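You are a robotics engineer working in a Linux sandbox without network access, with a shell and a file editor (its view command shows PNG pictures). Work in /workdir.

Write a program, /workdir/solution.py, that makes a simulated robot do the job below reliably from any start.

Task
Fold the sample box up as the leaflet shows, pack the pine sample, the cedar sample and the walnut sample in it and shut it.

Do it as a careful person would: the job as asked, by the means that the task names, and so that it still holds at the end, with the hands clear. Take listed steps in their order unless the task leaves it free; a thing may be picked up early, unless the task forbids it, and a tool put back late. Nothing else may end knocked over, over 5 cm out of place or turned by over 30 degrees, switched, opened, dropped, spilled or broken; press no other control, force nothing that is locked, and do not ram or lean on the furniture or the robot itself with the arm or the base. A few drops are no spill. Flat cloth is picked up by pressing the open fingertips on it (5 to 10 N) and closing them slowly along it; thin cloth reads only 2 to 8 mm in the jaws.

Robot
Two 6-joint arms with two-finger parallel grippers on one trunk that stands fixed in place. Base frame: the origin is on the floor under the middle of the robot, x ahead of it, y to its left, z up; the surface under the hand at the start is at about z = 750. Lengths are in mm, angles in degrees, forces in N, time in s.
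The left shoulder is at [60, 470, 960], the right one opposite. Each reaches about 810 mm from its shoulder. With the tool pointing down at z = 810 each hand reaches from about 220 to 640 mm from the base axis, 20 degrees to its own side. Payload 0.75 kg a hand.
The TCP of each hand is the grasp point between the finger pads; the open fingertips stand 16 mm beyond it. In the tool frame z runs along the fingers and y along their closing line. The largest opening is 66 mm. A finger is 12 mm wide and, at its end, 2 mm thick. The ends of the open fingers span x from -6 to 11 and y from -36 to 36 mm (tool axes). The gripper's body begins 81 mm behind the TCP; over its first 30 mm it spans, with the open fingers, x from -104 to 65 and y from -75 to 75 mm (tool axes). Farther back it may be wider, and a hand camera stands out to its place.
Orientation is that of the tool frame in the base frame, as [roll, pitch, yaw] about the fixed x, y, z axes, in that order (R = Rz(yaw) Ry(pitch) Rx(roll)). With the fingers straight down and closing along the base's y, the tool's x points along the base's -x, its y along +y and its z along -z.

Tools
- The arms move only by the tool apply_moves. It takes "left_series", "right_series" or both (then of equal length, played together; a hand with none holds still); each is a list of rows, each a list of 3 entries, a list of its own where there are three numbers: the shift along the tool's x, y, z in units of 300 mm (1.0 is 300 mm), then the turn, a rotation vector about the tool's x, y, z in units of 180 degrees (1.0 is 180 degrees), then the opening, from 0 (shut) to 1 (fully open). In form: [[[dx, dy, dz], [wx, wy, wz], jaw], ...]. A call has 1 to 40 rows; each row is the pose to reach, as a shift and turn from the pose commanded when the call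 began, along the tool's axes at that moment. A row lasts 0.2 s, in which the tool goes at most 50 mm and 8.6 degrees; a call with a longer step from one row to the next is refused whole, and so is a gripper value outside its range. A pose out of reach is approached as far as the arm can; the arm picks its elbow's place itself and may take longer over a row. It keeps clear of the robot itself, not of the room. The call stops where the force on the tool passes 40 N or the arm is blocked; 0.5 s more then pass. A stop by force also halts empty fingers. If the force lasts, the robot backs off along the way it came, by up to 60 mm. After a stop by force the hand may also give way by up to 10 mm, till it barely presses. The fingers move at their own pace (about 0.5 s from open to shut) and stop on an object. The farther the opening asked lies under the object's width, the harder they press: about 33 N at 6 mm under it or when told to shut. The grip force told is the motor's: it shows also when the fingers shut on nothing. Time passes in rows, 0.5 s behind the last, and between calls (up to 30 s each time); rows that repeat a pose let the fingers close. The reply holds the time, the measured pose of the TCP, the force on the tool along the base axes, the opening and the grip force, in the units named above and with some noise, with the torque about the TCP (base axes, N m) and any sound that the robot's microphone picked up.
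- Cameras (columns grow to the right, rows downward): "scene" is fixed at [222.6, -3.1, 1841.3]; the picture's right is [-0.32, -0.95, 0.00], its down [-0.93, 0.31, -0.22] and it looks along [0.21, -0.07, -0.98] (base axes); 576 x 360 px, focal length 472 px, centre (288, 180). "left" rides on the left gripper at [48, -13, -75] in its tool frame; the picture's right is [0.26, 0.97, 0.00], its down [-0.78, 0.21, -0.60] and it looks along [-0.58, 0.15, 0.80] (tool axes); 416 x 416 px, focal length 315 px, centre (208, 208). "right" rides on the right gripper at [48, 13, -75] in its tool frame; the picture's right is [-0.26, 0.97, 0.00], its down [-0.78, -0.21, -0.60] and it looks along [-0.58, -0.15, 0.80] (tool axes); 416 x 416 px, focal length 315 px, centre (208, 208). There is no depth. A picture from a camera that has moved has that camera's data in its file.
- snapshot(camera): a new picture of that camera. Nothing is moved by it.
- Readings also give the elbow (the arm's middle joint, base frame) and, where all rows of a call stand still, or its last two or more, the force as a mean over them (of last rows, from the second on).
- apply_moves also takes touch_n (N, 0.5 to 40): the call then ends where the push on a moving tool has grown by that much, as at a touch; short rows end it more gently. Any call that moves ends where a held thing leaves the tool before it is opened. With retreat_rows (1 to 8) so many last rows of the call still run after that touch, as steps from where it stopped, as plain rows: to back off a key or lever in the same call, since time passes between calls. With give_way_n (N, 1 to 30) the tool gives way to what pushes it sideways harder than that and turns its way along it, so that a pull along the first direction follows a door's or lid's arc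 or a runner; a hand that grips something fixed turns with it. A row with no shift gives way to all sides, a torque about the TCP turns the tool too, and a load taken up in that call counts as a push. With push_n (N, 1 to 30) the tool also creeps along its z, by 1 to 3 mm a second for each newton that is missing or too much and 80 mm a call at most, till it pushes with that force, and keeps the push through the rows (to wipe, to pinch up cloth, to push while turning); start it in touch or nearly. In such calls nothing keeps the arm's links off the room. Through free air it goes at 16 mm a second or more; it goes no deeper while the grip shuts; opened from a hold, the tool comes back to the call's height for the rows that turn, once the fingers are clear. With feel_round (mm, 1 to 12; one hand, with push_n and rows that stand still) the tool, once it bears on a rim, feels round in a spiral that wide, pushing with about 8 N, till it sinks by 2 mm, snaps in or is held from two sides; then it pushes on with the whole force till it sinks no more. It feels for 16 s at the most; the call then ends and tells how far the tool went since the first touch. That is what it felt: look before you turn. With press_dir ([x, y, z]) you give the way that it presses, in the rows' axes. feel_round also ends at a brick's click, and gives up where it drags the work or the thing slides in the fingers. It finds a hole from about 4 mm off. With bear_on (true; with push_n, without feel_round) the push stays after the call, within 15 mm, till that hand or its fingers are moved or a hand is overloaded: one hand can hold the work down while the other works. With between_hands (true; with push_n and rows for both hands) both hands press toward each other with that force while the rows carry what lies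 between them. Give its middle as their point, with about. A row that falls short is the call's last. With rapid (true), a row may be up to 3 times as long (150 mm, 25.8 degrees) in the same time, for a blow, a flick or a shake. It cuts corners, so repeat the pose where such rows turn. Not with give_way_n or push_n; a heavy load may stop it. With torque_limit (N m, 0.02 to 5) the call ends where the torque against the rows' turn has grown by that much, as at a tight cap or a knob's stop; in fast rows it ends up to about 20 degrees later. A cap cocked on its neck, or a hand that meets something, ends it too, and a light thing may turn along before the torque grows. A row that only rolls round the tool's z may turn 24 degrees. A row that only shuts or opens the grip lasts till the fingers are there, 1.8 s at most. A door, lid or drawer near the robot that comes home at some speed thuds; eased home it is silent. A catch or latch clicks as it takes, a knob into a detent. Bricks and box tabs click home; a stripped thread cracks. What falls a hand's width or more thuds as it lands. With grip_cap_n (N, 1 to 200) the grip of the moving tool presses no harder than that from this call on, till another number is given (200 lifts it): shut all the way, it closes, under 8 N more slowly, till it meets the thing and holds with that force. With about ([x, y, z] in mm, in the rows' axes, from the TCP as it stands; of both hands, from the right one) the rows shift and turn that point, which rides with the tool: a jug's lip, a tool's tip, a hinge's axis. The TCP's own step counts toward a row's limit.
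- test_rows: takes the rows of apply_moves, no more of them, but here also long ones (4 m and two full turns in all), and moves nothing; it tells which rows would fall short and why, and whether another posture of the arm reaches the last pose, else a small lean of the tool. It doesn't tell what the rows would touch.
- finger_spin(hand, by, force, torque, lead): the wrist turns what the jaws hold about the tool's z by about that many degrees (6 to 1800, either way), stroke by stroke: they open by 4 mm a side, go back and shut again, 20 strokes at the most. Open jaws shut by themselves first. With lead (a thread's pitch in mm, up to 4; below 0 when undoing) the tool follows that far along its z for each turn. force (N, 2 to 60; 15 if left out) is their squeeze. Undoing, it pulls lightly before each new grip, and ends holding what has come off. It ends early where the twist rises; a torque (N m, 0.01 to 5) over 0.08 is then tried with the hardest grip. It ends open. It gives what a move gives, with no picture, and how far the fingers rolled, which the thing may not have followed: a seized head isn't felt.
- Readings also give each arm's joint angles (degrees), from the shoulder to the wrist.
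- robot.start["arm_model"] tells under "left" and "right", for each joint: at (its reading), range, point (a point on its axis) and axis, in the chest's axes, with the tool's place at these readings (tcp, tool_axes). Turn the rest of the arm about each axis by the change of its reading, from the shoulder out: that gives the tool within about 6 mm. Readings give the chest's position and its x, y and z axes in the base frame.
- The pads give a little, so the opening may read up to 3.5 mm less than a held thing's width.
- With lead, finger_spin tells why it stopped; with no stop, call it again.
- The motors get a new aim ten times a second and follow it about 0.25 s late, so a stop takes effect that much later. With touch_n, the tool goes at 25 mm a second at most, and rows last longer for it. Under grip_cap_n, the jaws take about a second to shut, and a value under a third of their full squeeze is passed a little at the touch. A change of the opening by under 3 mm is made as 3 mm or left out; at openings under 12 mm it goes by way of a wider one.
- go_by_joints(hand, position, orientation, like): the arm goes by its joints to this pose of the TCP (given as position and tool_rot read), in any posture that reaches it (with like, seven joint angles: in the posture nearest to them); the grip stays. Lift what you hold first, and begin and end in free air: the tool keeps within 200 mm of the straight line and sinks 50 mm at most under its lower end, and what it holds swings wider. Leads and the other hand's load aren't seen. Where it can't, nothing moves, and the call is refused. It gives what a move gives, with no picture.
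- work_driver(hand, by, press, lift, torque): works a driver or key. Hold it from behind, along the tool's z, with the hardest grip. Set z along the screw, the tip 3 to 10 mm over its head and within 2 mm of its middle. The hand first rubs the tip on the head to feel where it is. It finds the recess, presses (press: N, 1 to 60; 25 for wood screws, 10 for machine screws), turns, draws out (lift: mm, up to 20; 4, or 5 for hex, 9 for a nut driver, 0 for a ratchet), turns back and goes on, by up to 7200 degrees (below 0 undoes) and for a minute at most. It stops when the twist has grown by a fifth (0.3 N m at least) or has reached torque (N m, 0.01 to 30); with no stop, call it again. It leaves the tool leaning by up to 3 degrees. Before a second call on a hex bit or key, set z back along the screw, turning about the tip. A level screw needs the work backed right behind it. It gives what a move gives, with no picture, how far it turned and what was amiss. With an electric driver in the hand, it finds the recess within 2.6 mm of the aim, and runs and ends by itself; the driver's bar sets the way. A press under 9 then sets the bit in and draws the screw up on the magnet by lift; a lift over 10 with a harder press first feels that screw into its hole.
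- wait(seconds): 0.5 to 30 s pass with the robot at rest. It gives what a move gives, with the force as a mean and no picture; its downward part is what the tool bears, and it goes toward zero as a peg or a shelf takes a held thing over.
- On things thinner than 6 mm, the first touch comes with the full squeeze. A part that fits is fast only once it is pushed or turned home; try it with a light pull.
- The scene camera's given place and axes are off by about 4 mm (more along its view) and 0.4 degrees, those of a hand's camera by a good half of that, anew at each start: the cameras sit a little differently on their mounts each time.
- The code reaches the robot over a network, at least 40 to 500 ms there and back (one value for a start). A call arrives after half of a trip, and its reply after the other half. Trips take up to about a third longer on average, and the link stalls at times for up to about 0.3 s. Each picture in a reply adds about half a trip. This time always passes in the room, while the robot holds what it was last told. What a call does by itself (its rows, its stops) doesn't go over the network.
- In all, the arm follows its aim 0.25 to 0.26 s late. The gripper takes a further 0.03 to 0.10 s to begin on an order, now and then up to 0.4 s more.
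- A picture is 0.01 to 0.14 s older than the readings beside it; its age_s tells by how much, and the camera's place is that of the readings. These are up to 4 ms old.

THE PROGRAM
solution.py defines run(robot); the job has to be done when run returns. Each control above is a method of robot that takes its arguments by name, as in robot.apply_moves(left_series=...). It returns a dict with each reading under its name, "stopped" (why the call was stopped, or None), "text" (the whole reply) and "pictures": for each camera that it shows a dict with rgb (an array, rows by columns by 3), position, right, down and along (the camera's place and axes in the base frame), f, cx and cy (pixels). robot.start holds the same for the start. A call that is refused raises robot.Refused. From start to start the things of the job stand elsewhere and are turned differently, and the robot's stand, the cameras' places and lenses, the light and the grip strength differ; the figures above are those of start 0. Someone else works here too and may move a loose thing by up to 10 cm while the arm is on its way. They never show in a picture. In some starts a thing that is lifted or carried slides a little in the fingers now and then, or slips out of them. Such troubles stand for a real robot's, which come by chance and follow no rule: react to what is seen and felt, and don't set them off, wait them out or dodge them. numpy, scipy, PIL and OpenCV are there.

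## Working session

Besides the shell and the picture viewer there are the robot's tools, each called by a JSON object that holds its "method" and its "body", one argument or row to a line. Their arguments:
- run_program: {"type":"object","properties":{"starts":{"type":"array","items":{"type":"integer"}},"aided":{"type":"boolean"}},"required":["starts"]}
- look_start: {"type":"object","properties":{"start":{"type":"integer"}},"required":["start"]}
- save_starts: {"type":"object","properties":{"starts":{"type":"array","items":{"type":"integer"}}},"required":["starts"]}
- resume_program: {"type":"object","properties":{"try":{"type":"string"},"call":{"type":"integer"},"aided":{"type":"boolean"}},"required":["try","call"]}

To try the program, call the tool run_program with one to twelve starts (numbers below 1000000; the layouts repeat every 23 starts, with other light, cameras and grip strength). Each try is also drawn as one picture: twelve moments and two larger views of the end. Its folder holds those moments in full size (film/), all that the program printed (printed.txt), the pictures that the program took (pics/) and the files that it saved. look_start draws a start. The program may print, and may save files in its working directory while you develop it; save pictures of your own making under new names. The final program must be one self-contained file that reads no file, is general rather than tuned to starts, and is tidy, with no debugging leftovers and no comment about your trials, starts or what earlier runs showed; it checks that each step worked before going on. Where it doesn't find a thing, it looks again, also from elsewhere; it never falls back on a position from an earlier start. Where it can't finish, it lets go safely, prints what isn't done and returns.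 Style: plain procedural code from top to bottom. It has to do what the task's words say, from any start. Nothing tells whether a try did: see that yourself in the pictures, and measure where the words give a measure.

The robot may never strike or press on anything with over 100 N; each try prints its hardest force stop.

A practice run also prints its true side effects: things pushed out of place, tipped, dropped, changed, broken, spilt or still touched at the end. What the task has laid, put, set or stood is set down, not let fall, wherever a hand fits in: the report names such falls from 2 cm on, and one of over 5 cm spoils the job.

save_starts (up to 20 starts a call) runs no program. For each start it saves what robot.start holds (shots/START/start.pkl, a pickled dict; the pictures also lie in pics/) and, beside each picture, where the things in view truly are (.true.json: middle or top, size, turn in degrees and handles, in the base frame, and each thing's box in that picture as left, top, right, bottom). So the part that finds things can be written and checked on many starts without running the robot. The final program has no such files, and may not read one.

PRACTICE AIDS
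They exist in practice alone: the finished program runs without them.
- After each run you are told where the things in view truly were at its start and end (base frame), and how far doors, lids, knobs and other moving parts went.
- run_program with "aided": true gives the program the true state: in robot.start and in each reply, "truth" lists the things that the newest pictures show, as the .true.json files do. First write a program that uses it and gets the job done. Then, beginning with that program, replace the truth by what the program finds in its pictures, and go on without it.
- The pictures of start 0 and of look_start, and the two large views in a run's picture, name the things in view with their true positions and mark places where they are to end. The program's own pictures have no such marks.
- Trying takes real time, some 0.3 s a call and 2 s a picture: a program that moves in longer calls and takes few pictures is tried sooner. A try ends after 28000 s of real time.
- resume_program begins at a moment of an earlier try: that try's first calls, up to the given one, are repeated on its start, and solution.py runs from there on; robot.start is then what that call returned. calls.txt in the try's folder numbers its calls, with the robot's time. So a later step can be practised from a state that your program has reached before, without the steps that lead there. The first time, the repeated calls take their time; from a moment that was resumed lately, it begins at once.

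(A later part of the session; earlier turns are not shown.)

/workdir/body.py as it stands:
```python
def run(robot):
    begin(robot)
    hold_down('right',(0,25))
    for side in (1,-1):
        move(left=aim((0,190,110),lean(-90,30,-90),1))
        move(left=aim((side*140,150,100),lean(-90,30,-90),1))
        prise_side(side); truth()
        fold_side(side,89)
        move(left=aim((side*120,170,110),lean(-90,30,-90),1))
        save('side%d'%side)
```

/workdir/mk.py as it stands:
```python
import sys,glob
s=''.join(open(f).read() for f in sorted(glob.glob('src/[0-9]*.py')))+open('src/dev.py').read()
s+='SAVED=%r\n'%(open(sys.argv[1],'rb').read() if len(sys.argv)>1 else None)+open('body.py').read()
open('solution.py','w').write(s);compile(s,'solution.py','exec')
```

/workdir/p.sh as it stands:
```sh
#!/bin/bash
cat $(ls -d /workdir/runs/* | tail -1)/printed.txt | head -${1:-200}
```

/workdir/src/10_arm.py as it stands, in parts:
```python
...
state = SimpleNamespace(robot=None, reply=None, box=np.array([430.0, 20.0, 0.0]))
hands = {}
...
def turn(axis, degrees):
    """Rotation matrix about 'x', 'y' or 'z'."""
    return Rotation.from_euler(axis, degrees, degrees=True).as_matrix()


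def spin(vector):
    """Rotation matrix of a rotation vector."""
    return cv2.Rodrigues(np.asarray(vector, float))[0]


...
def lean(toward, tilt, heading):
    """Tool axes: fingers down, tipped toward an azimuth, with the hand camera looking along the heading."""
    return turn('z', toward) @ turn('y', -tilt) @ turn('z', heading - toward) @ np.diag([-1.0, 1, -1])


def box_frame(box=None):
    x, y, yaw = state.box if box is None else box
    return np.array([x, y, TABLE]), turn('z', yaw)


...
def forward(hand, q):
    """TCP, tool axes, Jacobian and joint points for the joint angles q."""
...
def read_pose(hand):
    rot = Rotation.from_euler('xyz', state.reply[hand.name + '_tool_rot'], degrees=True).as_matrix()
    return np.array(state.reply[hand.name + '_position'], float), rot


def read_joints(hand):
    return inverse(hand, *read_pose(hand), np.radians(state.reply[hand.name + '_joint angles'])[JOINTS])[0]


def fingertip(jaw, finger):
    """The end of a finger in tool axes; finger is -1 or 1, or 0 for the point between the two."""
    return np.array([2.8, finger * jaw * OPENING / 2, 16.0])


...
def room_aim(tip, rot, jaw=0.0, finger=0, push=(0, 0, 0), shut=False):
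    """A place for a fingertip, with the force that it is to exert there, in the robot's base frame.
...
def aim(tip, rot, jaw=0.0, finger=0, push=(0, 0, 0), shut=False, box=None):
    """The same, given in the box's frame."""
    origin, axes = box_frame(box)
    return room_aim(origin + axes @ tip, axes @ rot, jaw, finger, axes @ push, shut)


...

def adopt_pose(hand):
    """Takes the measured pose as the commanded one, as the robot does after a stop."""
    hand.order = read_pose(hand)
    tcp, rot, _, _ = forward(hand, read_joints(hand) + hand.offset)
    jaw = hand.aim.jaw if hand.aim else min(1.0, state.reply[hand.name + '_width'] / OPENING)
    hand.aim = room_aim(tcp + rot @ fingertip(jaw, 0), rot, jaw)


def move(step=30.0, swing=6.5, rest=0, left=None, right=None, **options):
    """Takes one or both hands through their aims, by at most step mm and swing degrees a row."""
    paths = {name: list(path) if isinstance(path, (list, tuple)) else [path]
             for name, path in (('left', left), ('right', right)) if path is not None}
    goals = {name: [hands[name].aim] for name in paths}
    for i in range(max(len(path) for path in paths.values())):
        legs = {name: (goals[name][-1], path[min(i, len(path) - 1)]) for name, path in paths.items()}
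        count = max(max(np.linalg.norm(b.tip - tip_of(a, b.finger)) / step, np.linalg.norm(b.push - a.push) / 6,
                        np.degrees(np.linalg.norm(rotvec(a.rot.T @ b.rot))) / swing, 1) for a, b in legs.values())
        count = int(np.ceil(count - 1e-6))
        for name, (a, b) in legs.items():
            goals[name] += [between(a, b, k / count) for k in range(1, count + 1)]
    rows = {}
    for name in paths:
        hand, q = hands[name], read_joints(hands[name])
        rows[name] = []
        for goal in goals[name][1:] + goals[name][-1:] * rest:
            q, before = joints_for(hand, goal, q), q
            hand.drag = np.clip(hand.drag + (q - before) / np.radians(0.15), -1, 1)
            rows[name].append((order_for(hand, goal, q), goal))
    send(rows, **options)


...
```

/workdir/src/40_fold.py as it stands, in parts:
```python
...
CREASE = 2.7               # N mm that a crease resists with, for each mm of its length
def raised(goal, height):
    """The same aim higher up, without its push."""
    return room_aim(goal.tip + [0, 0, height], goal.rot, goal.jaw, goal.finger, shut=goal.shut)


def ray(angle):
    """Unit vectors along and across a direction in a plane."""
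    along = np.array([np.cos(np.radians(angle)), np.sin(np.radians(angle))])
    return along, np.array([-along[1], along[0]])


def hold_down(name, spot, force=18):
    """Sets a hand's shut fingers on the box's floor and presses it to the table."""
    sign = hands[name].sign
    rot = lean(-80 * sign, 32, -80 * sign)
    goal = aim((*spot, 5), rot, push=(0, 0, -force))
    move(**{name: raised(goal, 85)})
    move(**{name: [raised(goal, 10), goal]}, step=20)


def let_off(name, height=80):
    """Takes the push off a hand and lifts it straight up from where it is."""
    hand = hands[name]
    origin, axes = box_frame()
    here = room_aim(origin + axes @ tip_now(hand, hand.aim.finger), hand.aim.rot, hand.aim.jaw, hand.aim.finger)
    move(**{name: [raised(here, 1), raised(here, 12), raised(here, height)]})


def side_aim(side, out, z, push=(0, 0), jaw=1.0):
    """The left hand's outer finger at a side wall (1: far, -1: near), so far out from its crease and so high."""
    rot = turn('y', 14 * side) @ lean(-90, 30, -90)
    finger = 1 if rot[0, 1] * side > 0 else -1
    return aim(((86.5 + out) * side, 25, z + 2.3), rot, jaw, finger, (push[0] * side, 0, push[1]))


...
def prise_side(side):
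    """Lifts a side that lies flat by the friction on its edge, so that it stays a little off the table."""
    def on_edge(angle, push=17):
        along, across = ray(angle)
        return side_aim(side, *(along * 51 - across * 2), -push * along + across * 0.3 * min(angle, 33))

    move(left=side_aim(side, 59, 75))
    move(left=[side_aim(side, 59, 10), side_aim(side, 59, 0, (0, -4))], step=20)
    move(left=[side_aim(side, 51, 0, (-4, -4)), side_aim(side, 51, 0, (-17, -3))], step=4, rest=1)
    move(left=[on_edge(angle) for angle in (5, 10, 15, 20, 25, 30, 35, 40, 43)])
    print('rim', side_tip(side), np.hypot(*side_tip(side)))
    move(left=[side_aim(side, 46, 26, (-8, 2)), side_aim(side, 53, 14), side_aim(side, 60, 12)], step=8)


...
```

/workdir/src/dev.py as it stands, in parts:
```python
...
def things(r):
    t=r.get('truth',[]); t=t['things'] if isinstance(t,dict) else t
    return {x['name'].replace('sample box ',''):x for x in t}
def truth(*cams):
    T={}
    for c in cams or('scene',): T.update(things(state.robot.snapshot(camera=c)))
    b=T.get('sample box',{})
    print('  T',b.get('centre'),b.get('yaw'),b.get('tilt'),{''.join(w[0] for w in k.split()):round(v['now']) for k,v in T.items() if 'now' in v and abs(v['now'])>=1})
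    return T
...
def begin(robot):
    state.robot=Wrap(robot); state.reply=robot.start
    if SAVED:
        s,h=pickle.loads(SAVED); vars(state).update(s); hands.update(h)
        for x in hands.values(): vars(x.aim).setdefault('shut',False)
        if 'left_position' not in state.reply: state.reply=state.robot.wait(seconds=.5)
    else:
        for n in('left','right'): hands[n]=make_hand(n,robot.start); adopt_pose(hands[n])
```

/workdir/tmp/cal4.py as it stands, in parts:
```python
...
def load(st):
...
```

```bash
cd /workdir; python3 - <<'E'
s=open('src/40_fold.py').read()
a=s.index('def hold_down'); b=s.index('def let_off')
s=s[:a]+'''def hold_down(name, spot, force=24):
    """Sets a hand's shut fingers on the box's floor and presses it to the table."""
    sign = hands[name].sign
    goal = aim((*spot, 5), lean(-80 * sign, 32, -80 * sign), push=(0, 0, -6))
    move(**{name: raised(goal, 85)})
    move(**{name: [raised(goal, 10), goal]}, step=20)
    bear(name, (0, 0, -force))


def bear(name, push):
    """Makes a hand that is in touch with the box push with this force from where it is."""
    hand = hands[name]
    hand.drag[:] = 0
    adopt_aim(hand)
    move(**{name: room_aim(hand.aim.tip, hand.aim.rot, hand.aim.jaw, 0, box_frame()[1] @ push, hand.aim.shut)})


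'''+s[b:]
s=s.replace("def on_edge(angle, push=17)","def on_edge(angle, push=14)").replace("(-17, -3)","(-14, -3)")
s=s.replace("    move(left=side_aim(side, 59, 75))\n","    move(left=side_aim(side, 59, 75))\n    bear('right', (5 * side, 0, -24))\n")
open('src/40_fold.py','w').write(s)
s=open('src/10_arm.py').read()
a=s.index('def adopt_pose'); b=s.index('def move(')
s=s[:a]+'''def adopt_aim(hand):
    """Takes the measured pose as the aim from which the next move begins."""
    tcp, rot, _, _ = forward(hand, read_joints(hand) + hand.offset)
    old = hand.aim or room_aim(tcp, rot, 1.0)
    hand.aim = room_aim(tcp + rot @ fingertip(old.jaw, 0), rot, old.jaw, 0, old.push, old.shut)


def adopt_pose(hand):
    """Takes the measured pose as the commanded one, as the robot does after a stop."""
    adopt_aim(hand)
    hand.order, hand.aim.push = read_pose(hand), np.zeros(3)


'''+s[b:]
s=s.replace("hand.drag = np.clip(hand.drag + (q - before) / np.radians(0.15), -1, 1)","hand.drag = np.clip(hand.drag + (q - before) / np.radians(0.15), -1, 1)")
open('src/10_arm.py','w').write(s)
s=open('src/dev.py').read()
s=s.replace("vars(state).update(s); hands.update(h)","vars(state).update(s); hands.update(h); state.verbose=True")
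open('src/dev.py','w').write(s)
E
python3 mk.py runs/022_start0/state_A.pkl
```

```text
(no output)
```

{"method": "resume_program", "body": {
  "try": "022_start0",
  "call": 58,
  "aided": true
}}

```text
start 0: the program ran to its end; ended at 124 s after 33 calls; force stops 0; side effects: sample box is still touched; picture: runs/024_start0/film.png
truly, at the start (base frame, mm): sample box middle [456.0, 33.0, 751.0], turned -10.0 degrees; pine sample middle [325.0, -287.0, 763.0], turned -91.0 degrees; sample box inside top [456.0, 35.0, 753.0], turned -10.0 degrees; cedar sample middle [509.0, -255.0, 763.0], turned -90.0 degrees; walnut sample middle [571.0, -342.0, 763.0], turned -80.0 degrees; sample box left side middle [346.0, 53.0, 751.0], turned to 0.0 degrees (shut 90.0, open 0.0); sample box left back ear middle [367.0, 168.0, 751.0], turned to 0.0 degrees (shut 90.0, open 0.0); sample box left front ear middle [325.0, -62.0, 751.0], turned to -0.0 degrees (shut 90.0, open 0.0); sample box inner wall middle [425.0, -139.0, 751.0], turned to 0.0 degrees (shut 90.0, open 0.0); sample box wall top middle [430.0, -111.0, 751.0], turned to -0.0 degrees (shut 90.0, open 0.0); sample box back wall middle [477.0, 149.0, 751.0], turned to -0.0 degrees (shut 90.0, open 0.0); sample box front wall middle [435.0, -82.0, 751.0], turned to -0.0 degrees (shut 90.0, open 0.0); sample box right front ear middle [545.0, -103.0, 751.0], turned to -0.0 degrees (shut 90.0, open 0.0); sample box right side middle [566.0, 13.0, 751.0], turned to 0.0 degrees (shut 90.0, open 0.0); sample box left lid wing middle [398.0, 280.0, 751.0], turned to 0.0 degrees (shut 90.0, open 0.0); sample box right back ear middle [587.0, 128.0, 751.0], turned to 0.0 degrees (shut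 90.0, open 0.0)
truly, at the end (base frame, mm): sample box middle [404.0, 49.0, 751.0], turned -3.0 degrees; pine sample middle [325.0, -287.0, 763.0], turned -91.0 degrees; sample box inside top [404.0, 51.0, 753.0], turned -3.0 degrees; cedar sample middle [509.0, -255.0, 763.0], turned -90.0 degrees; walnut sample middle [571.0, -342.0, 763.0], turned -80.0 degrees; sample box back wall middle [410.0, 166.0, 752.0], turned to 0.2 degrees (shut 90.0, open 0.0); sample box left side middle [292.0, 54.0, 751.0], turned to 0.0 degrees (shut 90.0, open 0.0); sample box right side middle [500.0, 44.0, 775.0], turned to 68.1 degrees (shut 90.0, open 0.0); sample box front wall middle [399.0, -68.0, 752.0], turned to 0.4 degrees (shut 90.0, open 0.0); sample box left lid wing middle [314.0, 286.0, 752.0], turned to 0.2 degrees (shut 90.0, open 0.0); sample box left back ear middle [298.0, 171.0, 752.0], turned to 0.4 degrees (shut 90.0, open 0.0); sample box right back ear middle [506.0, 161.0, 775.0], turned to -0.9 degrees (shut 90.0, open 0.0); sample box wall top middle [397.0, -97.0, 752.0], turned to -0.1 degrees (shut 90.0, open 0.0); sample box left front ear middle [287.0, -63.0, 752.0], turned to 0.1 degrees (shut 90.0, open 0.0); sample box right front ear middle [495.0, -73.0, 775.0], turned to -1.0 degrees (shut 90.0, open 0.0); sample box lid middle [415.0, 278.0, 752.0], turned to -0.3 degrees (shut 90.0, open 0.0)
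truly, parts that move: sample box left side turns from 90 (shut) to 0 (open) degrees: 0 at the start, 0 to 0.4 on the way, 0 at the end; sample box left back ear turns from 90 (shut) to 0 (open) degrees: 0 at the start, 0 to 0.4 on the way, 0.4 at the end; sample box left front ear turns from 90 (shut) to 0 (open) degrees: -0 at the start, -0 to 0.1 on the way, 0.1 at the end; sample box inner wall turns from 90 (shut) to 0 (open) degrees: 0 at the start, -0.1 to 0 on the way, -0.1 at the end; sample box wall top turns from 90 (shut) to 0 (open) degrees: -0 at the start, -0.1 to -0 on the way, -0.1 at the end; sample box back wall turns from 90 (shut) to 0 (open) degrees: -0 at the start, -0 to 0.3 on the way, 0.2 at the end; sample box front wall turns from 90 (shut) to 0 (open) degrees: -0 at the start, -0 to 0.4 on the way, 0.4 at the end; sample box right front ear turns from 90 (shut) to 0 (open) degrees: -0 at the start, -1 to -0 on the way, -1 at the end
r0.7 F [-5 -6 13] w0.0/26
#61 r 77 tip [-2.1 23.7  6.8] e [-0.2 -0.4 -0. ] r1.3 F [ 8 13 20] w0.0/26
#62 l 79 tip [  0.  191.6 109.8] e [ 0.   1.6 -0.2] r0.3 F [-7  2  1] w65.9/0
#63 l 80 tip [138.7 150.  101.2] e [-1.3  0.   1.2] r0.2 F [-11   4   1] w65.9/0
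#64 l 82 tip [143.9  21.9  80.1] e [-1.6 -3.1  2.8] r0.5 F [-14   8   1] w65.9/0
#65 r 83 tip [-2.4 24.   6.6] e [-0.2  0.4 -0.1] r1.2 F [ 3 14 18] w0.0/26
#66 l 85 tip [145.   26.9   3.2] e [-0.5  1.9  0.9] r0.5 F [-14   9  11] w65.4/0
#67 l 86 tip [137.5  27.7   3.4] e [0.  2.7 1.1] r0.2 F [19 -4 -2] w66.1/0
#68 l 89 tip [120.5  27.5  39.6] e [-4.7  2.5  3.9] r1.5 F [11  5  4] w65.9/0
rim [34.  37.3] 50.43616984638681
#69 l 90 tip [148.   26.9  16.1] e [1.5 1.9 1.8] r0.2 F [-16   9   2] w65.9/0
  T [397.0, 53.0, 751.0] -2.0 0 {'rs': 17}
#71 l 92 tip [135.1  25.9   3.6] e [-0.4  0.9  1.3] r0.4 F [16 -6 -1] w65.9/0
#72 l 96 tip [55.8 20.5 35.3] e [-17.1  -4.5  -8.2] r2.8 F [16 -7 -2] w33.3/2
angle 111.0 136.15648868509038
  T [397.0, 53.0, 751.0] -2.0 0 {'rs': 135}
#74 l 98 tip [99.9 25.6 85.4] e [-0.6  0.6 -1.9] r0.3 F [ 1  0 -6] w32.6/0
  T [397.0, 53.0, 751.0] -2.0 0 {'rs': 68, 'rbe': -1, 'rfe': -1}
#76 l 100 tip [121.  172.7 108.5] e [ 1.   2.7 -1.5] r0.2 F [12 -4 -2] w65.6/0
SAVED side1 call 76
#77 l 102 tip [  0.7 190.5 110.6] e [0.7 0.5 0.6] r0.3 F [ 8 -3 -2] w65.6/0
#78 l 103 tip [-138.7  149.2  101.1] e [ 1.3 -0.8  1.1] r0.3 F [ 6 -4 -2] w65.6/0
#79 l 105 tip [-145.7   24.3   78.1] e [-0.2 -0.7  0.8] r0.2 F [-3  4  3] w65.6/0
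#80 r 106 tip [-4.1 22.3  7. ] e [-0.3 -0.6  0.4] r0.9 F [12 11 19] w0.0/25
#81 l 108 tip [-148.8   28.5   -1.6] e [-3.3  3.5 -3.9] r1.6 F [-1  0  1] w65.6/0
#82 l 110 tip [-139.    28.2   -0.2] e [-1.5  3.2 -2.5] r0.6 F [-20  10  15] w66.1/2
#83 l 112 tip [-77.6  41.9  43. ] e [47.6 16.9  7.3] r6.9 F [ 0 -1 -3] w65.6/0
rim [-8.9 40.7] 41.61821759891416
#84 l 114 tip [-147.4   27.5   14.1] e [-0.9  2.5 -0.2] r0.8 F [1 0 1] w65.6/0
  T [405.0, 49.0, 751.0] -3.0 0 {'rs': 68, 'rbe': -1, 'rfe': -1}
#86 l 115 tip [-140.2   28.     0.2] e [-4.7  3.  -2.1] r1.0 F [-11   9   8] w65.9/1
#87 l 119 tip [-46.4  39.3  45.3] e [26.4 14.3  1.7] r3.4 F [-6  4  2] w33.3/0
angle 111.0 135.48290047696545
  T [405.0, 49.0, 751.0] -3.0 0 {'rs': 68, 'rfe': -1}
#89 l 122 tip [-101.1   25.5   88.1] e [-0.6  0.5  0.8] r0.4 F [ 1 -1 -6] w33.3/0
  T [404.0, 49.0, 751.0] -3.0 0 {'rs': 68, 'rfe': -1}
#91 l 124 tip [-120.   170.4  111.7] e [0.  0.4 1.7] r0.4 F [ 5 -4 -2] w65.9/0
SAVED side-1 call 91
```

```bash
cd /workdir
cat > body.py <<'E'
def run(robot):
    begin(robot)
    side=1
    def at(a,F=0):
        along,across=ray(a)
        return side_aim(side,*([0,1.5]-across*1.5+along*42),across*F,.5)
    move(left=[side_aim(1,40,85,jaw=.5),side_aim(1,40,36,jaw=.5)])
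    for a in (75,90,105,120,135,150):
        move(left=at(a),step=4); truth()
    state.robot.wait(seconds=10); truth()
    for a in (135,120,105,90,75,60):
        move(left=at(a),step=4); truth()
    state.robot.wait(seconds=10); truth()
    state.robot.wait(seconds=30); truth()
    move(left=[at(a,8) for a in (75,90,105,120,135,150)],step=4); truth()
    move(left=at(150,16));truth()
    move(left=[at(a,0) for a in (135,120,105,90,75,60)],step=4); truth()
E
python3 mk.py runs/024_start0/state_side1.pkl
```

```text
(no output)
```

{"method": "resume_program", "body": {
  "try": "024_start0",
  "call": 76,
  "aided": true
}}

```text
start 0: the program ran to its end; ended at 180 s after 37 calls; force stops 0; side effects: sample box is still touched; picture: runs/025_start0/film.png
truly, at the start (base frame, mm): sample box middle [456.0, 33.0, 751.0], turned -10.0 degrees; pine sample middle [325.0, -287.0, 763.0], turned -91.0 degrees; sample box inside top [456.0, 35.0, 753.0], turned -10.0 degrees; cedar sample middle [509.0, -255.0, 763.0], turned -90.0 degrees; walnut sample middle [571.0, -342.0, 763.0], turned -80.0 degrees; sample box left side middle [346.0, 53.0, 751.0], turned to 0.0 degrees (shut 90.0, open 0.0); sample box left back ear middle [367.0, 168.0, 751.0], turned to 0.0 degrees (shut 90.0, open 0.0); sample box left front ear middle [325.0, -62.0, 751.0], turned to -0.0 degrees (shut 90.0, open 0.0); sample box inner wall middle [425.0, -139.0, 751.0], turned to 0.0 degrees (shut 90.0, open 0.0); sample box wall top middle [430.0, -111.0, 751.0], turned to -0.0 degrees (shut 90.0, open 0.0); sample box back wall middle [477.0, 149.0, 751.0], turned to -0.0 degrees (shut 90.0, open 0.0); sample box front wall middle [435.0, -82.0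, 751.0], turned to -0.0 degrees (shut 90.0, open 0.0); sample box right front ear middle [545.0, -103.0, 751.0], turned to -0.0 degrees (shut 90.0, open 0.0); sample box right side middle [566.0, 13.0, 751.0], turned to 0.0 degrees (shut 90.0, open 0.0); sample box left lid wing middle [398.0, 280.0, 751.0], turned to 0.0 degrees (shut 90.0, open 0.0); sample box right back ear middle [587.0, 128.0, 751.0], turned to 0.0 degrees (shut 90.0, open 0.0)
truly, at the end (base frame, mm): sample box middle [398.0, 52.0, 751.0], turned -2.0 degrees; pine sample middle [325.0, -287.0, 763.0], turned -91.0 degrees; sample box inside top [398.0, 54.0, 753.0], turned -2.0 degrees; cedar sample middle [509.0, -255.0, 763.0], turned -90.0 degrees; walnut sample middle [571.0, -342.0, 763.0], turned -80.0 degrees; sample box right side middle [487.0, 49.0, 777.0], turned to 84.7 degrees (shut 90.0, open 0.0); sample box right back ear middle [498.0, 164.0, 776.0], turned to -14.1 degrees (shut 90.0, open 0.0); sample box back wall middle [403.0, 170.0, 751.0], turned to 0.1 degrees (shut 90.0, open 0.0); sample box left side middle [286.0, 57.0, 752.0], turned to 0.4 degrees (shut 90.0, open 0.0); sample box front wall middle [393.0, -65.0, 752.0], turned to 0.0 degrees (shut 90.0, open 0.0); sample box left back ear middle [291.0, 174.0, 752.0], turned to 0.2 degrees (shut 90.0, open 0.0); sample box right front ear middle [489.0, -68.0, 776.0], turned to -14.1 degrees (shut 90.0, open 0.0); sample box wall top middle [392.0, -94.0, 752.0], turned to -0.0 degrees (shut 90.0, open 0.0); sample box left front ear middle [281.0, -60.0, 752.0], turned to -0.0 degrees (shut 90.0, open 0.0); sample box inner wall middle [391.0, -122.0, 752.0], turned to -0.0 degrees (shut 90.0, open 0.0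); sample box right lid wing middle [509.0, 281.0, 752.0], turned to 0.2 degrees (shut 90.0, open 0.0)
truly, parts that move: sample box left side turns from 90 (shut) to 0 (open) degrees: 0 at the start, 0 to 0.4 on the way, 0.4 at the end; sample box left back ear turns from 90 (shut) to 0 (open) degrees: 0 at the start, 0 to 0.2 on the way, 0.2 at the end; sample box left front ear turns from 90 (shut) to 0 (open) degrees: -0 at the start, -0 to -0 on the way, -0 at the end; sample box inner wall turns from 90 (shut) to 0 (open) degrees: 0 at the start, 0 to 0 on the way, -0 at the end; sample box wall top turns from 90 (shut) to 0 (open) degrees: -0 at the start, -0 to -0 on the way, -0 at the end; sample box back wall turns from 90 (shut) to 0 (open) degrees: -0 at the start, -0 to 0.2 on the way, 0.1 at the end; sample box front wall turns from 90 (shut) to 0 (open) degrees: -0 at the start, -0 to 0.1 on the way, 0 at the end; sample box right front ear turns from 90 (shut) to 0 (open) degrees: -0 at the start, -26.2 to -0 on the way, -14.1 at the end
#77 l 102 tip [125.   22.9  40.3] e [-1.5 -2.1  2. ] r0.5 F [0 0 3] w33.3/0
#78 l 104 tip [99.9 25.5 42. ] e [ 1.1  0.5 -2. ] r0.1 F [15 -8 -4] w33.3/0
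  T [397.0, 53.0, 751.0] -2.0 0 {'rs': 72, 'rbe': -1, 'rfe': -1}
#80 l 106 tip [90.5 25.9 44. ] e [ 2.5  0.9 -1.8] r0.3 F [15 -9 -5] w33.4/1
  T [397.0, 53.0, 751.0] -2.0 0 {'rs': 84, 'rbe': -1, 'rfe': -1}
#82 l 107 tip [80.5 26.8 44.6] e [ 3.5  1.8 -0.2] r0.6 F [14 -9 -4] w33.4/1
  T [397.0, 53.0, 751.0] -2.0 0 {'rs': 98, 'rbe': -1, 'rfe': -1}
#84 l 108 tip [72.3 26.8 42.7] e [5.5 1.8 1.8] r1.0 F [13 -7 -4] w33.6/1
  T [397.0, 53.0, 751.0] -2.0 0 {'rs': 111, 'rbe': -1, 'rfe': -1}
#86 l 110 tip [64.3 26.6 39. ] e [6.4 1.6 4.5] r1.1 F [12 -8 -2] w33.4/1
  T [397.0, 53.0, 751.0] -2.0 0 {'rs': 123, 'rbe': -1, 'rfe': -1}
#88 l 111 tip [59.6 26.7 31.4] e [8.8 1.7 5.3] r1.4 F [10 -4  4] w33.3/0
  T [397.0, 53.0, 751.0] -2.0 0 {'rs': 136, 'rbe': -2, 'rfe': -2}
  T [397.0, 53.0, 751.0] -2.0 0 {'rs': 136, 'rbe': -3, 'rfe': -3}
#92 l 123 tip [63.  27.  36.7] e [5.2 2.  2.2] r0.7 F [-7  3  1] w33.4/0
  T [397.0, 53.0, 751.0] -2.0 0 {'rs': 126, 'rbe': -1, 'rfe': -1}
#94 l 124 tip [70.9 26.3 43.4] e [4.1 1.3 2.5] r0.5 F [-10   6   2] w33.4/1
  T [397.0, 53.0, 751.0] -2.0 0 {'rs': 112, 'rbe': -1, 'rfe': -1}
#96 l 125 tip [79.5 26.9 46.6] e [2.4 1.9 1.8] r0.3 F [-11   7   2] w33.3/1
  T [397.0, 53.0, 751.0] -2.0 0 {'rs': 100, 'rbe': -1, 'rfe': -1}
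#98 l 126 tip [89.3 26.  47.1] e [1.3 1.  1.3] r0.1 F [-12   8   1] w33.3/0
  T [397.0, 53.0, 751.0] -2.0 0 {'rs': 87, 'rbe': -1, 'rfe': -1}
#100 l 128 tip [99.7 25.5 46.5] e [0.9 0.5 2.5] r0.1 F [-12   7   2] w33.3/0
  T [397.0, 53.0, 751.0] -2.0 0 {'rs': 81, 'rbe': -1, 'rfe': -1}
#102 l 129 tip [109.8  25.2  40.8] e [1.  0.2 1.4] r0.2 F [-13   8   2] w33.3/0
  T [397.0, 53.0, 751.0] -2.0 0 {'rs': 81, 'rbe': -1, 'rfe': -1}
  T [397.0, 53.0, 751.0] -2.0 0 {'rs': 81, 'rbe': -1, 'rfe': -1}
  T [398.0, 53.0, 751.0] -2.0 0 {'rs': 81, 'rbe': -1, 'rfe': -1}
#108 l 174 tip [52.4 22.2 32.4] e [ 1.5 -2.8  6.3] r1.0 F [14 -7  5] w33.8/2
  T [398.0, 53.0, 751.0] -2.0 0 {'rs': 141, 'rbe': -13, 'rfe': -13}
#110 l 176 tip [50.3 22.7 29.8] e [-0.5 -2.3  3.7] r0.7 F [14 -3 18] w33.9/2
  T [398.0, 53.0, 751.0] -2.0 0 {'rs': 147, 'rbe': -26, 'rfe': -26}
#112 l 180 tip [109.1  25.   41.2] e [ 0.3 -0.   1.8] r0.3 F [-13   8   3] w33.3/0
  T [398.0, 52.0, 751.0] -2.0 0 {'rs': 85, 'rbe': -14, 'rfe': -14}
```

```bash
cd /workdir; ./p.sh | cut -c1-110 | head -16
```

```text
#77 l 102 tip [125.   22.9  40.3] e [-1.5 -2.1  2. ] r0.5 F [0 0 3] w33.3/0
#78 l 104 tip [99.9 25.5 42. ] e [ 1.1  0.5 -2. ] r0.1 F [15 -8 -4] w33.3/0
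  T [397.0, 53.0, 751.0] -2.0 0 {'rs': 72, 'rbe': -1, 'rfe': -1}
#80 l 106 tip [90.5 25.9 44. ] e [ 2.5  0.9 -1.8] r0.3 F [15 -9 -5] w33.4/1
  T [397.0, 53.0, 751.0] -2.0 0 {'rs': 84, 'rbe': -1, 'rfe': -1}
#82 l 107 tip [80.5 26.8 44.6] e [ 3.5  1.8 -0.2] r0.6 F [14 -9 -4] w33.4/1
  T [397.0, 53.0, 751.0] -2.0 0 {'rs': 98, 'rbe': -1, 'rfe': -1}
#84 l 108 tip [72.3 26.8 42.7] e [5.5 1.8 1.8] r1.0 F [13 -7 -4] w33.6/1
  T [397.0, 53.0, 751.0] -2.0 0 {'rs': 111, 'rbe': -1, 'rfe': -1}
#86 l 110 tip [64.3 26.6 39. ] e [6.4 1.6 4.5] r1.1 F [12 -8 -2] w33.4/1
  T [397.0, 53.0, 751.0] -2.0 0 {'rs': 123, 'rbe': -1, 'rfe': -1}
#88 l 111 tip [59.6 26.7 31.4] e [8.8 1.7 5.3] r1.4 F [10 -4  4] w33.3/0
  T [397.0, 53.0, 751.0] -2.0 0 {'rs': 136, 'rbe': -2, 'rfe': -2}
  T [397.0, 53.0, 751.0] -2.0 0 {'rs': 136, 'rbe': -3, 'rfe': -3}
#92 l 123 tip [63.  27.  36.7] e [5.2 2.  2.2] r0.7 F [-7  3  1] w33.4/0
  T [397.0, 53.0, 751.0] -2.0 0 {'rs': 126, 'rbe': -1, 'rfe': -1}
```

```bash
cd /workdir; cat > body.py <<'E'
def run(robot):
    begin(robot); state.verbose=False
    side=1
    def at(a,F=0):
        along,across=ray(a)
        return side_aim(side,*([0,1.5]-across*1.5+along*42),across*F,.5)
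    def ang(): return things(state.robot.snapshot(camera='scene'))['right side']['now']
    move(left=[side_aim(1,40,85,jaw=.5),side_aim(1,40,36,jaw=.5)])
    for top,hold in((110,0),(110,30),(128,0),(128,10),(128,30),(143,0),(143,0),(143,5),(143,30),(143,30)):
        move(left=[at(a) for a in np.linspace(60,top,6)],step=8); a=ang()
        if hold: state.robot.wait(seconds=hold)
        b=ang()
        move(left=[at(a) for a in np.linspace(top,55,6)],step=8)
        print(top,hold,a,b,'rest',ang())
E
python3 mk.py runs/024_start0/state_side1.pkl
```

```text
(no output)
```

{"method": "resume_program", "body": {
  "try": "024_start0",
  "call": 76,
  "aided": true
}}

```text
start 0: the program ran to its end; ended at 297 s after 57 calls; force stops 0; side effects: sample box is still touched; picture: runs/026_start0/film.png
truly, at the start (base frame, mm): sample box middle [456.0, 33.0, 751.0], turned -10.0 degrees; pine sample middle [325.0, -287.0, 763.0], turned -91.0 degrees; sample box inside top [456.0, 35.0, 753.0], turned -10.0 degrees; cedar sample middle [509.0, -255.0, 763.0], turned -90.0 degrees; walnut sample middle [571.0, -342.0, 763.0], turned -80.0 degrees; sample box left side middle [346.0, 53.0, 751.0], turned to 0.0 degrees (shut 90.0, open 0.0); sample box left back ear middle [367.0, 168.0, 751.0], turned to 0.0 degrees (shut 90.0, open 0.0); sample box left front ear middle [325.0, -62.0, 751.0], turned to -0.0 degrees (shut 90.0, open 0.0); sample box inner wall middle [425.0, -139.0, 751.0], turned to 0.0 degrees (shut 90.0, open 0.0); sample box wall top middle [430.0, -111.0, 751.0], turned to -0.0 degrees (shut 90.0, open 0.0); sample box back wall middle [477.0, 149.0, 751.0], turned to -0.0 degrees (shut 90.0, open 0.0);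 sample box front wall middle [435.0, -82.0, 751.0], turned to -0.0 degrees (shut 90.0, open 0.0); sample box right front ear middle [545.0, -103.0, 751.0], turned to -0.0 degrees (shut 90.0, open 0.0); sample box right side middle [566.0, 13.0, 751.0], turned to 0.0 degrees (shut 90.0, open 0.0); sample box left lid wing middle [398.0, 280.0, 751.0], turned to 0.0 degrees (shut 90.0, open 0.0); sample box right back ear middle [587.0, 128.0, 751.0], turned to 0.0 degrees (shut 90.0, open 0.0)
truly, at the end (base frame, mm): sample box middle [398.0, 52.0, 751.0], turned -2.0 degrees; pine sample middle [325.0, -287.0, 763.0], turned -91.0 degrees; sample box inside top [398.0, 54.0, 753.0], turned -2.0 degrees; cedar sample middle [509.0, -255.0, 763.0], turned -90.0 degrees; walnut sample middle [571.0, -342.0, 763.0], turned -80.0 degrees; sample box right side middle [491.0, 48.0, 776.0], turned to 75.8 degrees (shut 90.0, open 0.0); sample box right back ear middle [496.0, 165.0, 776.0], turned to -0.8 degrees (shut 90.0, open 0.0); sample box back wall middle [403.0, 169.0, 751.0], turned to 0.1 degrees (shut 90.0, open 0.0); sample box left side middle [286.0, 56.0, 752.0], turned to 0.4 degrees (shut 90.0, open 0.0); sample box front wall middle [394.0, -65.0, 752.0], turned to 0.0 degrees (shut 90.0, open 0.0); sample box left back ear middle [291.0, 173.0, 752.0], turned to 0.2 degrees (shut 90.0, open 0.0); sample box right front ear middle [487.0, -69.0, 776.0], turned to -0.9 degrees (shut 90.0, open 0.0); sample box wall top middle [393.0, -94.0, 752.0], turned to -0.0 degrees (shut 90.0, open 0.0); sample box left front ear middle [282.0, -61.0, 752.0], turned to -0.0 degrees (shut 90.0, open 0.0); sample box inner wall middle [391.0, -123.0, 752.0], turned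 to -0.0 degrees (shut 90.0, open 0.0); sample box right lid wing middle [509.0, 280.0, 752.0], turned to 0.1 degrees (shut 90.0, open 0.0)
truly, parts that move: sample box left side turns from 90 (shut) to 0 (open) degrees: 0 at the start, 0 to 0.4 on the way, 0.4 at the end; sample box left back ear turns from 90 (shut) to 0 (open) degrees: 0 at the start, 0 to 0.2 on the way, 0.2 at the end; sample box left front ear turns from 90 (shut) to 0 (open) degrees: -0 at the start, -0 to -0 on the way, -0 at the end; sample box inner wall turns from 90 (shut) to 0 (open) degrees: 0 at the start, 0 to 0 on the way, -0 at the end; sample box wall top turns from 90 (shut) to 0 (open) degrees: -0 at the start, -0 to -0 on the way, -0 at the end; sample box back wall turns from 90 (shut) to 0 (open) degrees: -0 at the start, -0 to 0.1 on the way, 0.1 at the end; sample box front wall turns from 90 (shut) to 0 (open) degrees: -0 at the start, -0 to -0 on the way, 0 at the end; sample box right front ear turns from 90 (shut) to 0 (open) degrees: -0 at the start, -1 to -0 on the way, -0.9 at the end
110 0 102.3 102.4 rest 68.5
110 30 102.6 103.2 rest 68.5
128 0 116.7 116.8 rest 68.5
128 10 116.8 117.4 rest 68.5
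128 30 117.7 118.1 rest 68.5
143 0 128.4 128.5 rest 70.3
143 0 129.9 129.9 rest 72.0
143 5 129.7 129.7 rest 74.8
143 30 129.9 129.2 rest 75.3
143 30 130.2 130.4 rest 75.8
```

```bash
cd /workdir
cat > src/15_box.py <<'E'


# ---------------------------------------------------------------- the box

# panel: (the panel that it hangs on, the direction in which it lies when flat, how far out its crease runs)
PANELS = {
    'far side': ('floor', 0, 86.5), 'near side': ('floor', 180, 86.5),
    'far front ear': ('far side', -90, 88), 'near front ear': ('near side', -90, 88),
    'far back ear': ('far side', 90, 88), 'near back ear': ('near side', 90, 88),
    'front wall': ('floor', -90, 91.5), 'wall top': ('front wall', -90, 142.6), 'inner wall': ('wall top', -90, 149.5),
    'back wall': ('floor', 90, 91.5), 'lid': ('back wall', 90, 142.6), 'flap': ('lid', 90, 316),
    'far wing': ('lid', 0, 81.6), 'near wing': ('lid', 180, 81.6)}
folds = dict.fromkeys(PANELS, 0.0)


def panel_frame(panel, angles=None):
    """The shift and turn that take a panel's points from the flat blank to their place in the box's frame."""
    if panel == 'floor':
        return np.zeros(3), np.eye(3)
    angles = folds if angles is None else angles
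    parent, outward, distance = PANELS[panel]
    out = turn('z', outward)[:, 0]
    hinge, fold = out * distance + [0, 0, 1.5], spin(np.cross(out, [0, 0, 1]) * np.radians(angles[panel]))
    origin, axes = panel_frame(parent, angles)
    return origin + axes @ (hinge - fold @ hinge), axes @ fold


def on_panel(panel, point, angle=None):
    """Where a point of the flat blank is, with the panel folded as it is or by the given angle."""
    origin, axes = panel_frame(panel, folds if angle is None else {**folds, panel: angle})
    return origin + np.asarray(point, float) @ axes.T
E
cat >> src/dev.py <<'E'
NAMES={k:k.replace('far','right').replace('near','left').replace('wing','lid wing').replace('flap','lid flap') for k in PANELS}
def true_folds(*cams):
    T={}
    for c in cams or('scene',): T.update(things(state.robot.snapshot(camera=c)))
    return {k:T[v]['now'] for k,v in NAMES.items() if v in T}
E
cat > body.py <<'E'
def run(robot):
    begin(robot); state.verbose=False
    folds['far side']=68.5
    R=lean(-90,30,-90)
    at=lambda a: aim(on_panel('far back ear',(120,133,-3),a),R)
    ang=lambda: (lambda T:(T['far back ear'],T['far side']))(true_folds())
    move(left=[raised(at(-15),50),at(-15)])
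    last=0
    for top,hold in((15,10),(25,10),(35,0),(35,10),(50,0),(50,10),(70,0),(70,10),(95,10),(120,10),(140,10),(160,2),(160,5)):
        move(left=[at(a) for a in np.linspace(last-15,top,8)],step=12); a=ang()
        if hold: state.robot.wait(seconds=hold)
        b=ang()
        move(left=[at(a) for a in np.linspace(top,max(last,top-75)-15,6)],step=12)
        c=ang(); last=c[0]
        print(top,hold,a,b,'rest',c)
E
python3 mk.py runs/024_start0/state_side1.pkl
```

```text
(no output)
```

{"method": "resume_program", "body": {
  "try": "024_start0",
  "call": 76,
  "aided": true
}}

```text
start 0: the program ran to its end; ended at 254 s after 76 calls; force stops 0; side effects: sample box is still touched; picture: runs/027_start0/film.png
truly, at the start (base frame, mm): sample box middle [456.0, 33.0, 751.0], turned -10.0 degrees; pine sample middle [325.0, -287.0, 763.0], turned -91.0 degrees; sample box inside top [456.0, 35.0, 753.0], turned -10.0 degrees; cedar sample middle [509.0, -255.0, 763.0], turned -90.0 degrees; walnut sample middle [571.0, -342.0, 763.0], turned -80.0 degrees; sample box left side middle [346.0, 53.0, 751.0], turned to 0.0 degrees (shut 90.0, open 0.0); sample box left back ear middle [367.0, 168.0, 751.0], turned to 0.0 degrees (shut 90.0, open 0.0); sample box left front ear middle [325.0, -62.0, 751.0], turned to -0.0 degrees (shut 90.0, open 0.0); sample box inner wall middle [425.0, -139.0, 751.0], turned to 0.0 degrees (shut 90.0, open 0.0); sample box wall top middle [430.0, -111.0, 751.0], turned to -0.0 degrees (shut 90.0, open 0.0); sample box back wall middle [477.0, 149.0, 751.0], turned to -0.0 degrees (shut 90.0, open 0.0); sample box front wall middle [435.0, -82.0, 751.0], turned to -0.0 degrees (shut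 90.0, open 0.0); sample box right front ear middle [545.0, -103.0, 751.0], turned to -0.0 degrees (shut 90.0, open 0.0); sample box right side middle [566.0, 13.0, 751.0], turned to 0.0 degrees (shut 90.0, open 0.0); sample box left lid wing middle [398.0, 280.0, 751.0], turned to 0.0 degrees (shut 90.0, open 0.0); sample box right back ear middle [587.0, 128.0, 751.0], turned to 0.0 degrees (shut 90.0, open 0.0)
truly, at the end (base frame, mm): sample box middle [399.0, 52.0, 751.0], turned -2.0 degrees; pine sample middle [325.0, -287.0, 763.0], turned -91.0 degrees; sample box inside top [399.0, 53.0, 753.0], turned -2.0 degrees; cedar sample middle [509.0, -255.0, 763.0], turned -90.0 degrees; walnut sample middle [571.0, -342.0, 763.0], turned -80.0 degrees; sample box right back ear middle [477.0, 136.0, 788.0], turned to 91.0 degrees (shut 90.0, open 0.0); sample box back wall middle [404.0, 169.0, 752.0], turned to 0.1 degrees (shut 90.0, open 0.0); sample box right side middle [498.0, 47.0, 774.0], turned to 60.6 degrees (shut 90.0, open 0.0); sample box left side middle [287.0, 56.0, 752.0], turned to 0.4 degrees (shut 90.0, open 0.0); sample box front wall middle [394.0, -66.0, 752.0], turned to 0.0 degrees (shut 90.0, open 0.0); sample box right lid wing middle [511.0, 280.0, 752.0], turned to 0.1 degrees (shut 90.0, open 0.0); sample box lid middle [409.0, 281.0, 752.0], turned to -0.1 degrees (shut 90.0, open 0.0); sample box left back ear middle [292.0, 173.0, 752.0], turned to 0.2 degrees (shut 90.0, open 0.0); sample box wall top middle [393.0, -94.0, 752.0], turned to -0.0 degrees (shut 90.0, open 0.0); sample box right front ear middle [494.0, -70.0, 773.0], turned to -0.9 degrees (shut 90.0, open 0.0); sample box left front ear middle [282.0, -61.0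, 752.0], turned to -0.0 degrees (shut 90.0, open 0.0)
truly, parts that move: sample box left side turns from 90 (shut) to 0 (open) degrees: 0 at the start, 0 to 0.4 on the way, 0.4 at the end; sample box left back ear turns from 90 (shut) to 0 (open) degrees: 0 at the start, 0 to 0.2 on the way, 0.2 at the end; sample box left front ear turns from 90 (shut) to 0 (open) degrees: -0 at the start, -0 to -0 on the way, -0 at the end; sample box inner wall turns from 90 (shut) to 0 (open) degrees: 0 at the start, 0 to 0 on the way, -0 at the end; sample box wall top turns from 90 (shut) to 0 (open) degrees: -0 at the start, -0 to -0 on the way, -0 at the end; sample box back wall turns from 90 (shut) to 0 (open) degrees: -0 at the start, -0 to 0.1 on the way, 0.1 at the end; sample box front wall turns from 90 (shut) to 0 (open) degrees: -0 at the start, -0 to -0 on the way, 0 at the end; sample box right front ear turns from 90 (shut) to 0 (open) degrees: -0 at the start, -1 to -0 on the way, -0.9 at the end
15 10 (12.3, 75.5) (13.4, 75.6) rest (1.5, 68.5)
25 10 (16.6, 76.8) (18.2, 76.8) rest (7.4, 68.5)
35 0 (29.1, 74.9) (29.2, 74.9) rest (11.6, 68.5)
35 10 (31.4, 73.1) (34.0, 73.1) rest (17.3, 68.6)
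50 0 (47.3, 71.9) (47.3, 72.0) rest (21.4, 68.6)
50 10 (49.0, 70.5) (49.9, 70.6) rest (27.3, 68.6)
70 0 (69.0, 70.1) (69.0, 70.1) rest (33.3, 68.6)
70 10 (68.7, 69.5) (69.5, 69.5) rest (39.3, 68.6)
95 10 (95.5, 67.5) (96.9, 67.2) rest (56.2, 67.2)
120 10 (118.5, 63.5) (119.7, 63.4) rest (70.5, 63.4)
140 10 (135.7, 62.4) (136.9, 62.0) rest (81.3, 62.0)
160 2 (152.2, 60.7) (152.6, 60.7) rest (88.7, 60.7)
160 5 (152.1, 60.6) (152.6, 60.6) rest (91.0, 60.6)
```

```bash
cd /workdir
cat > tmp/edge.py <<'E'
import pickle,json,numpy as np,cv2
from scipy import ndimage
tiles=[]
for s in range(23):
    st=pickle.load(open('shots/%d/start.pkl'%s,'rb'));p=st['pictures']['scene']
    xs=np.arange(720,150,-3.);ys=np.arange(420,-420,-3.)
    G=np.stack([*np.meshgrid(xs,ys,indexing='ij'),np.full((len(xs),len(ys)),750.)],-1)
    L=(G-p['position'])@np.array([p['right'],p['down'],p['along']]).T
    u=(L[...,0]/L[...,2]*p['f']+p['cx']-.5).astype(np.float32);v=(L[...,1]/L[...,2]*p['f']+p['cy']-.5).astype(np.float32)
    im=cv2.remap(np.ascontiguousarray(p['rgb']),u,v,1);im=np.clip(im*(200/np.percentile(im,95)),0,255).astype(np.uint8)
    for x in(285,): im[int((720-x)/3),::4]=(0,255,0)
    cv2.putText(im,str(s),(2,14),0,.5,(255,0,0),2);tiles.append(im)
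tiles.append(tiles[0]*0)
cv2.imwrite('tmp/m.png',np.vstack([np.hstack(tiles[i:i+5] if i<20 else tiles[20:]+[tiles[0]*0]) for i in range(0,24,5)])[...,::-1])
E
python3 tmp/edge.py
```

```text
(no output)
```

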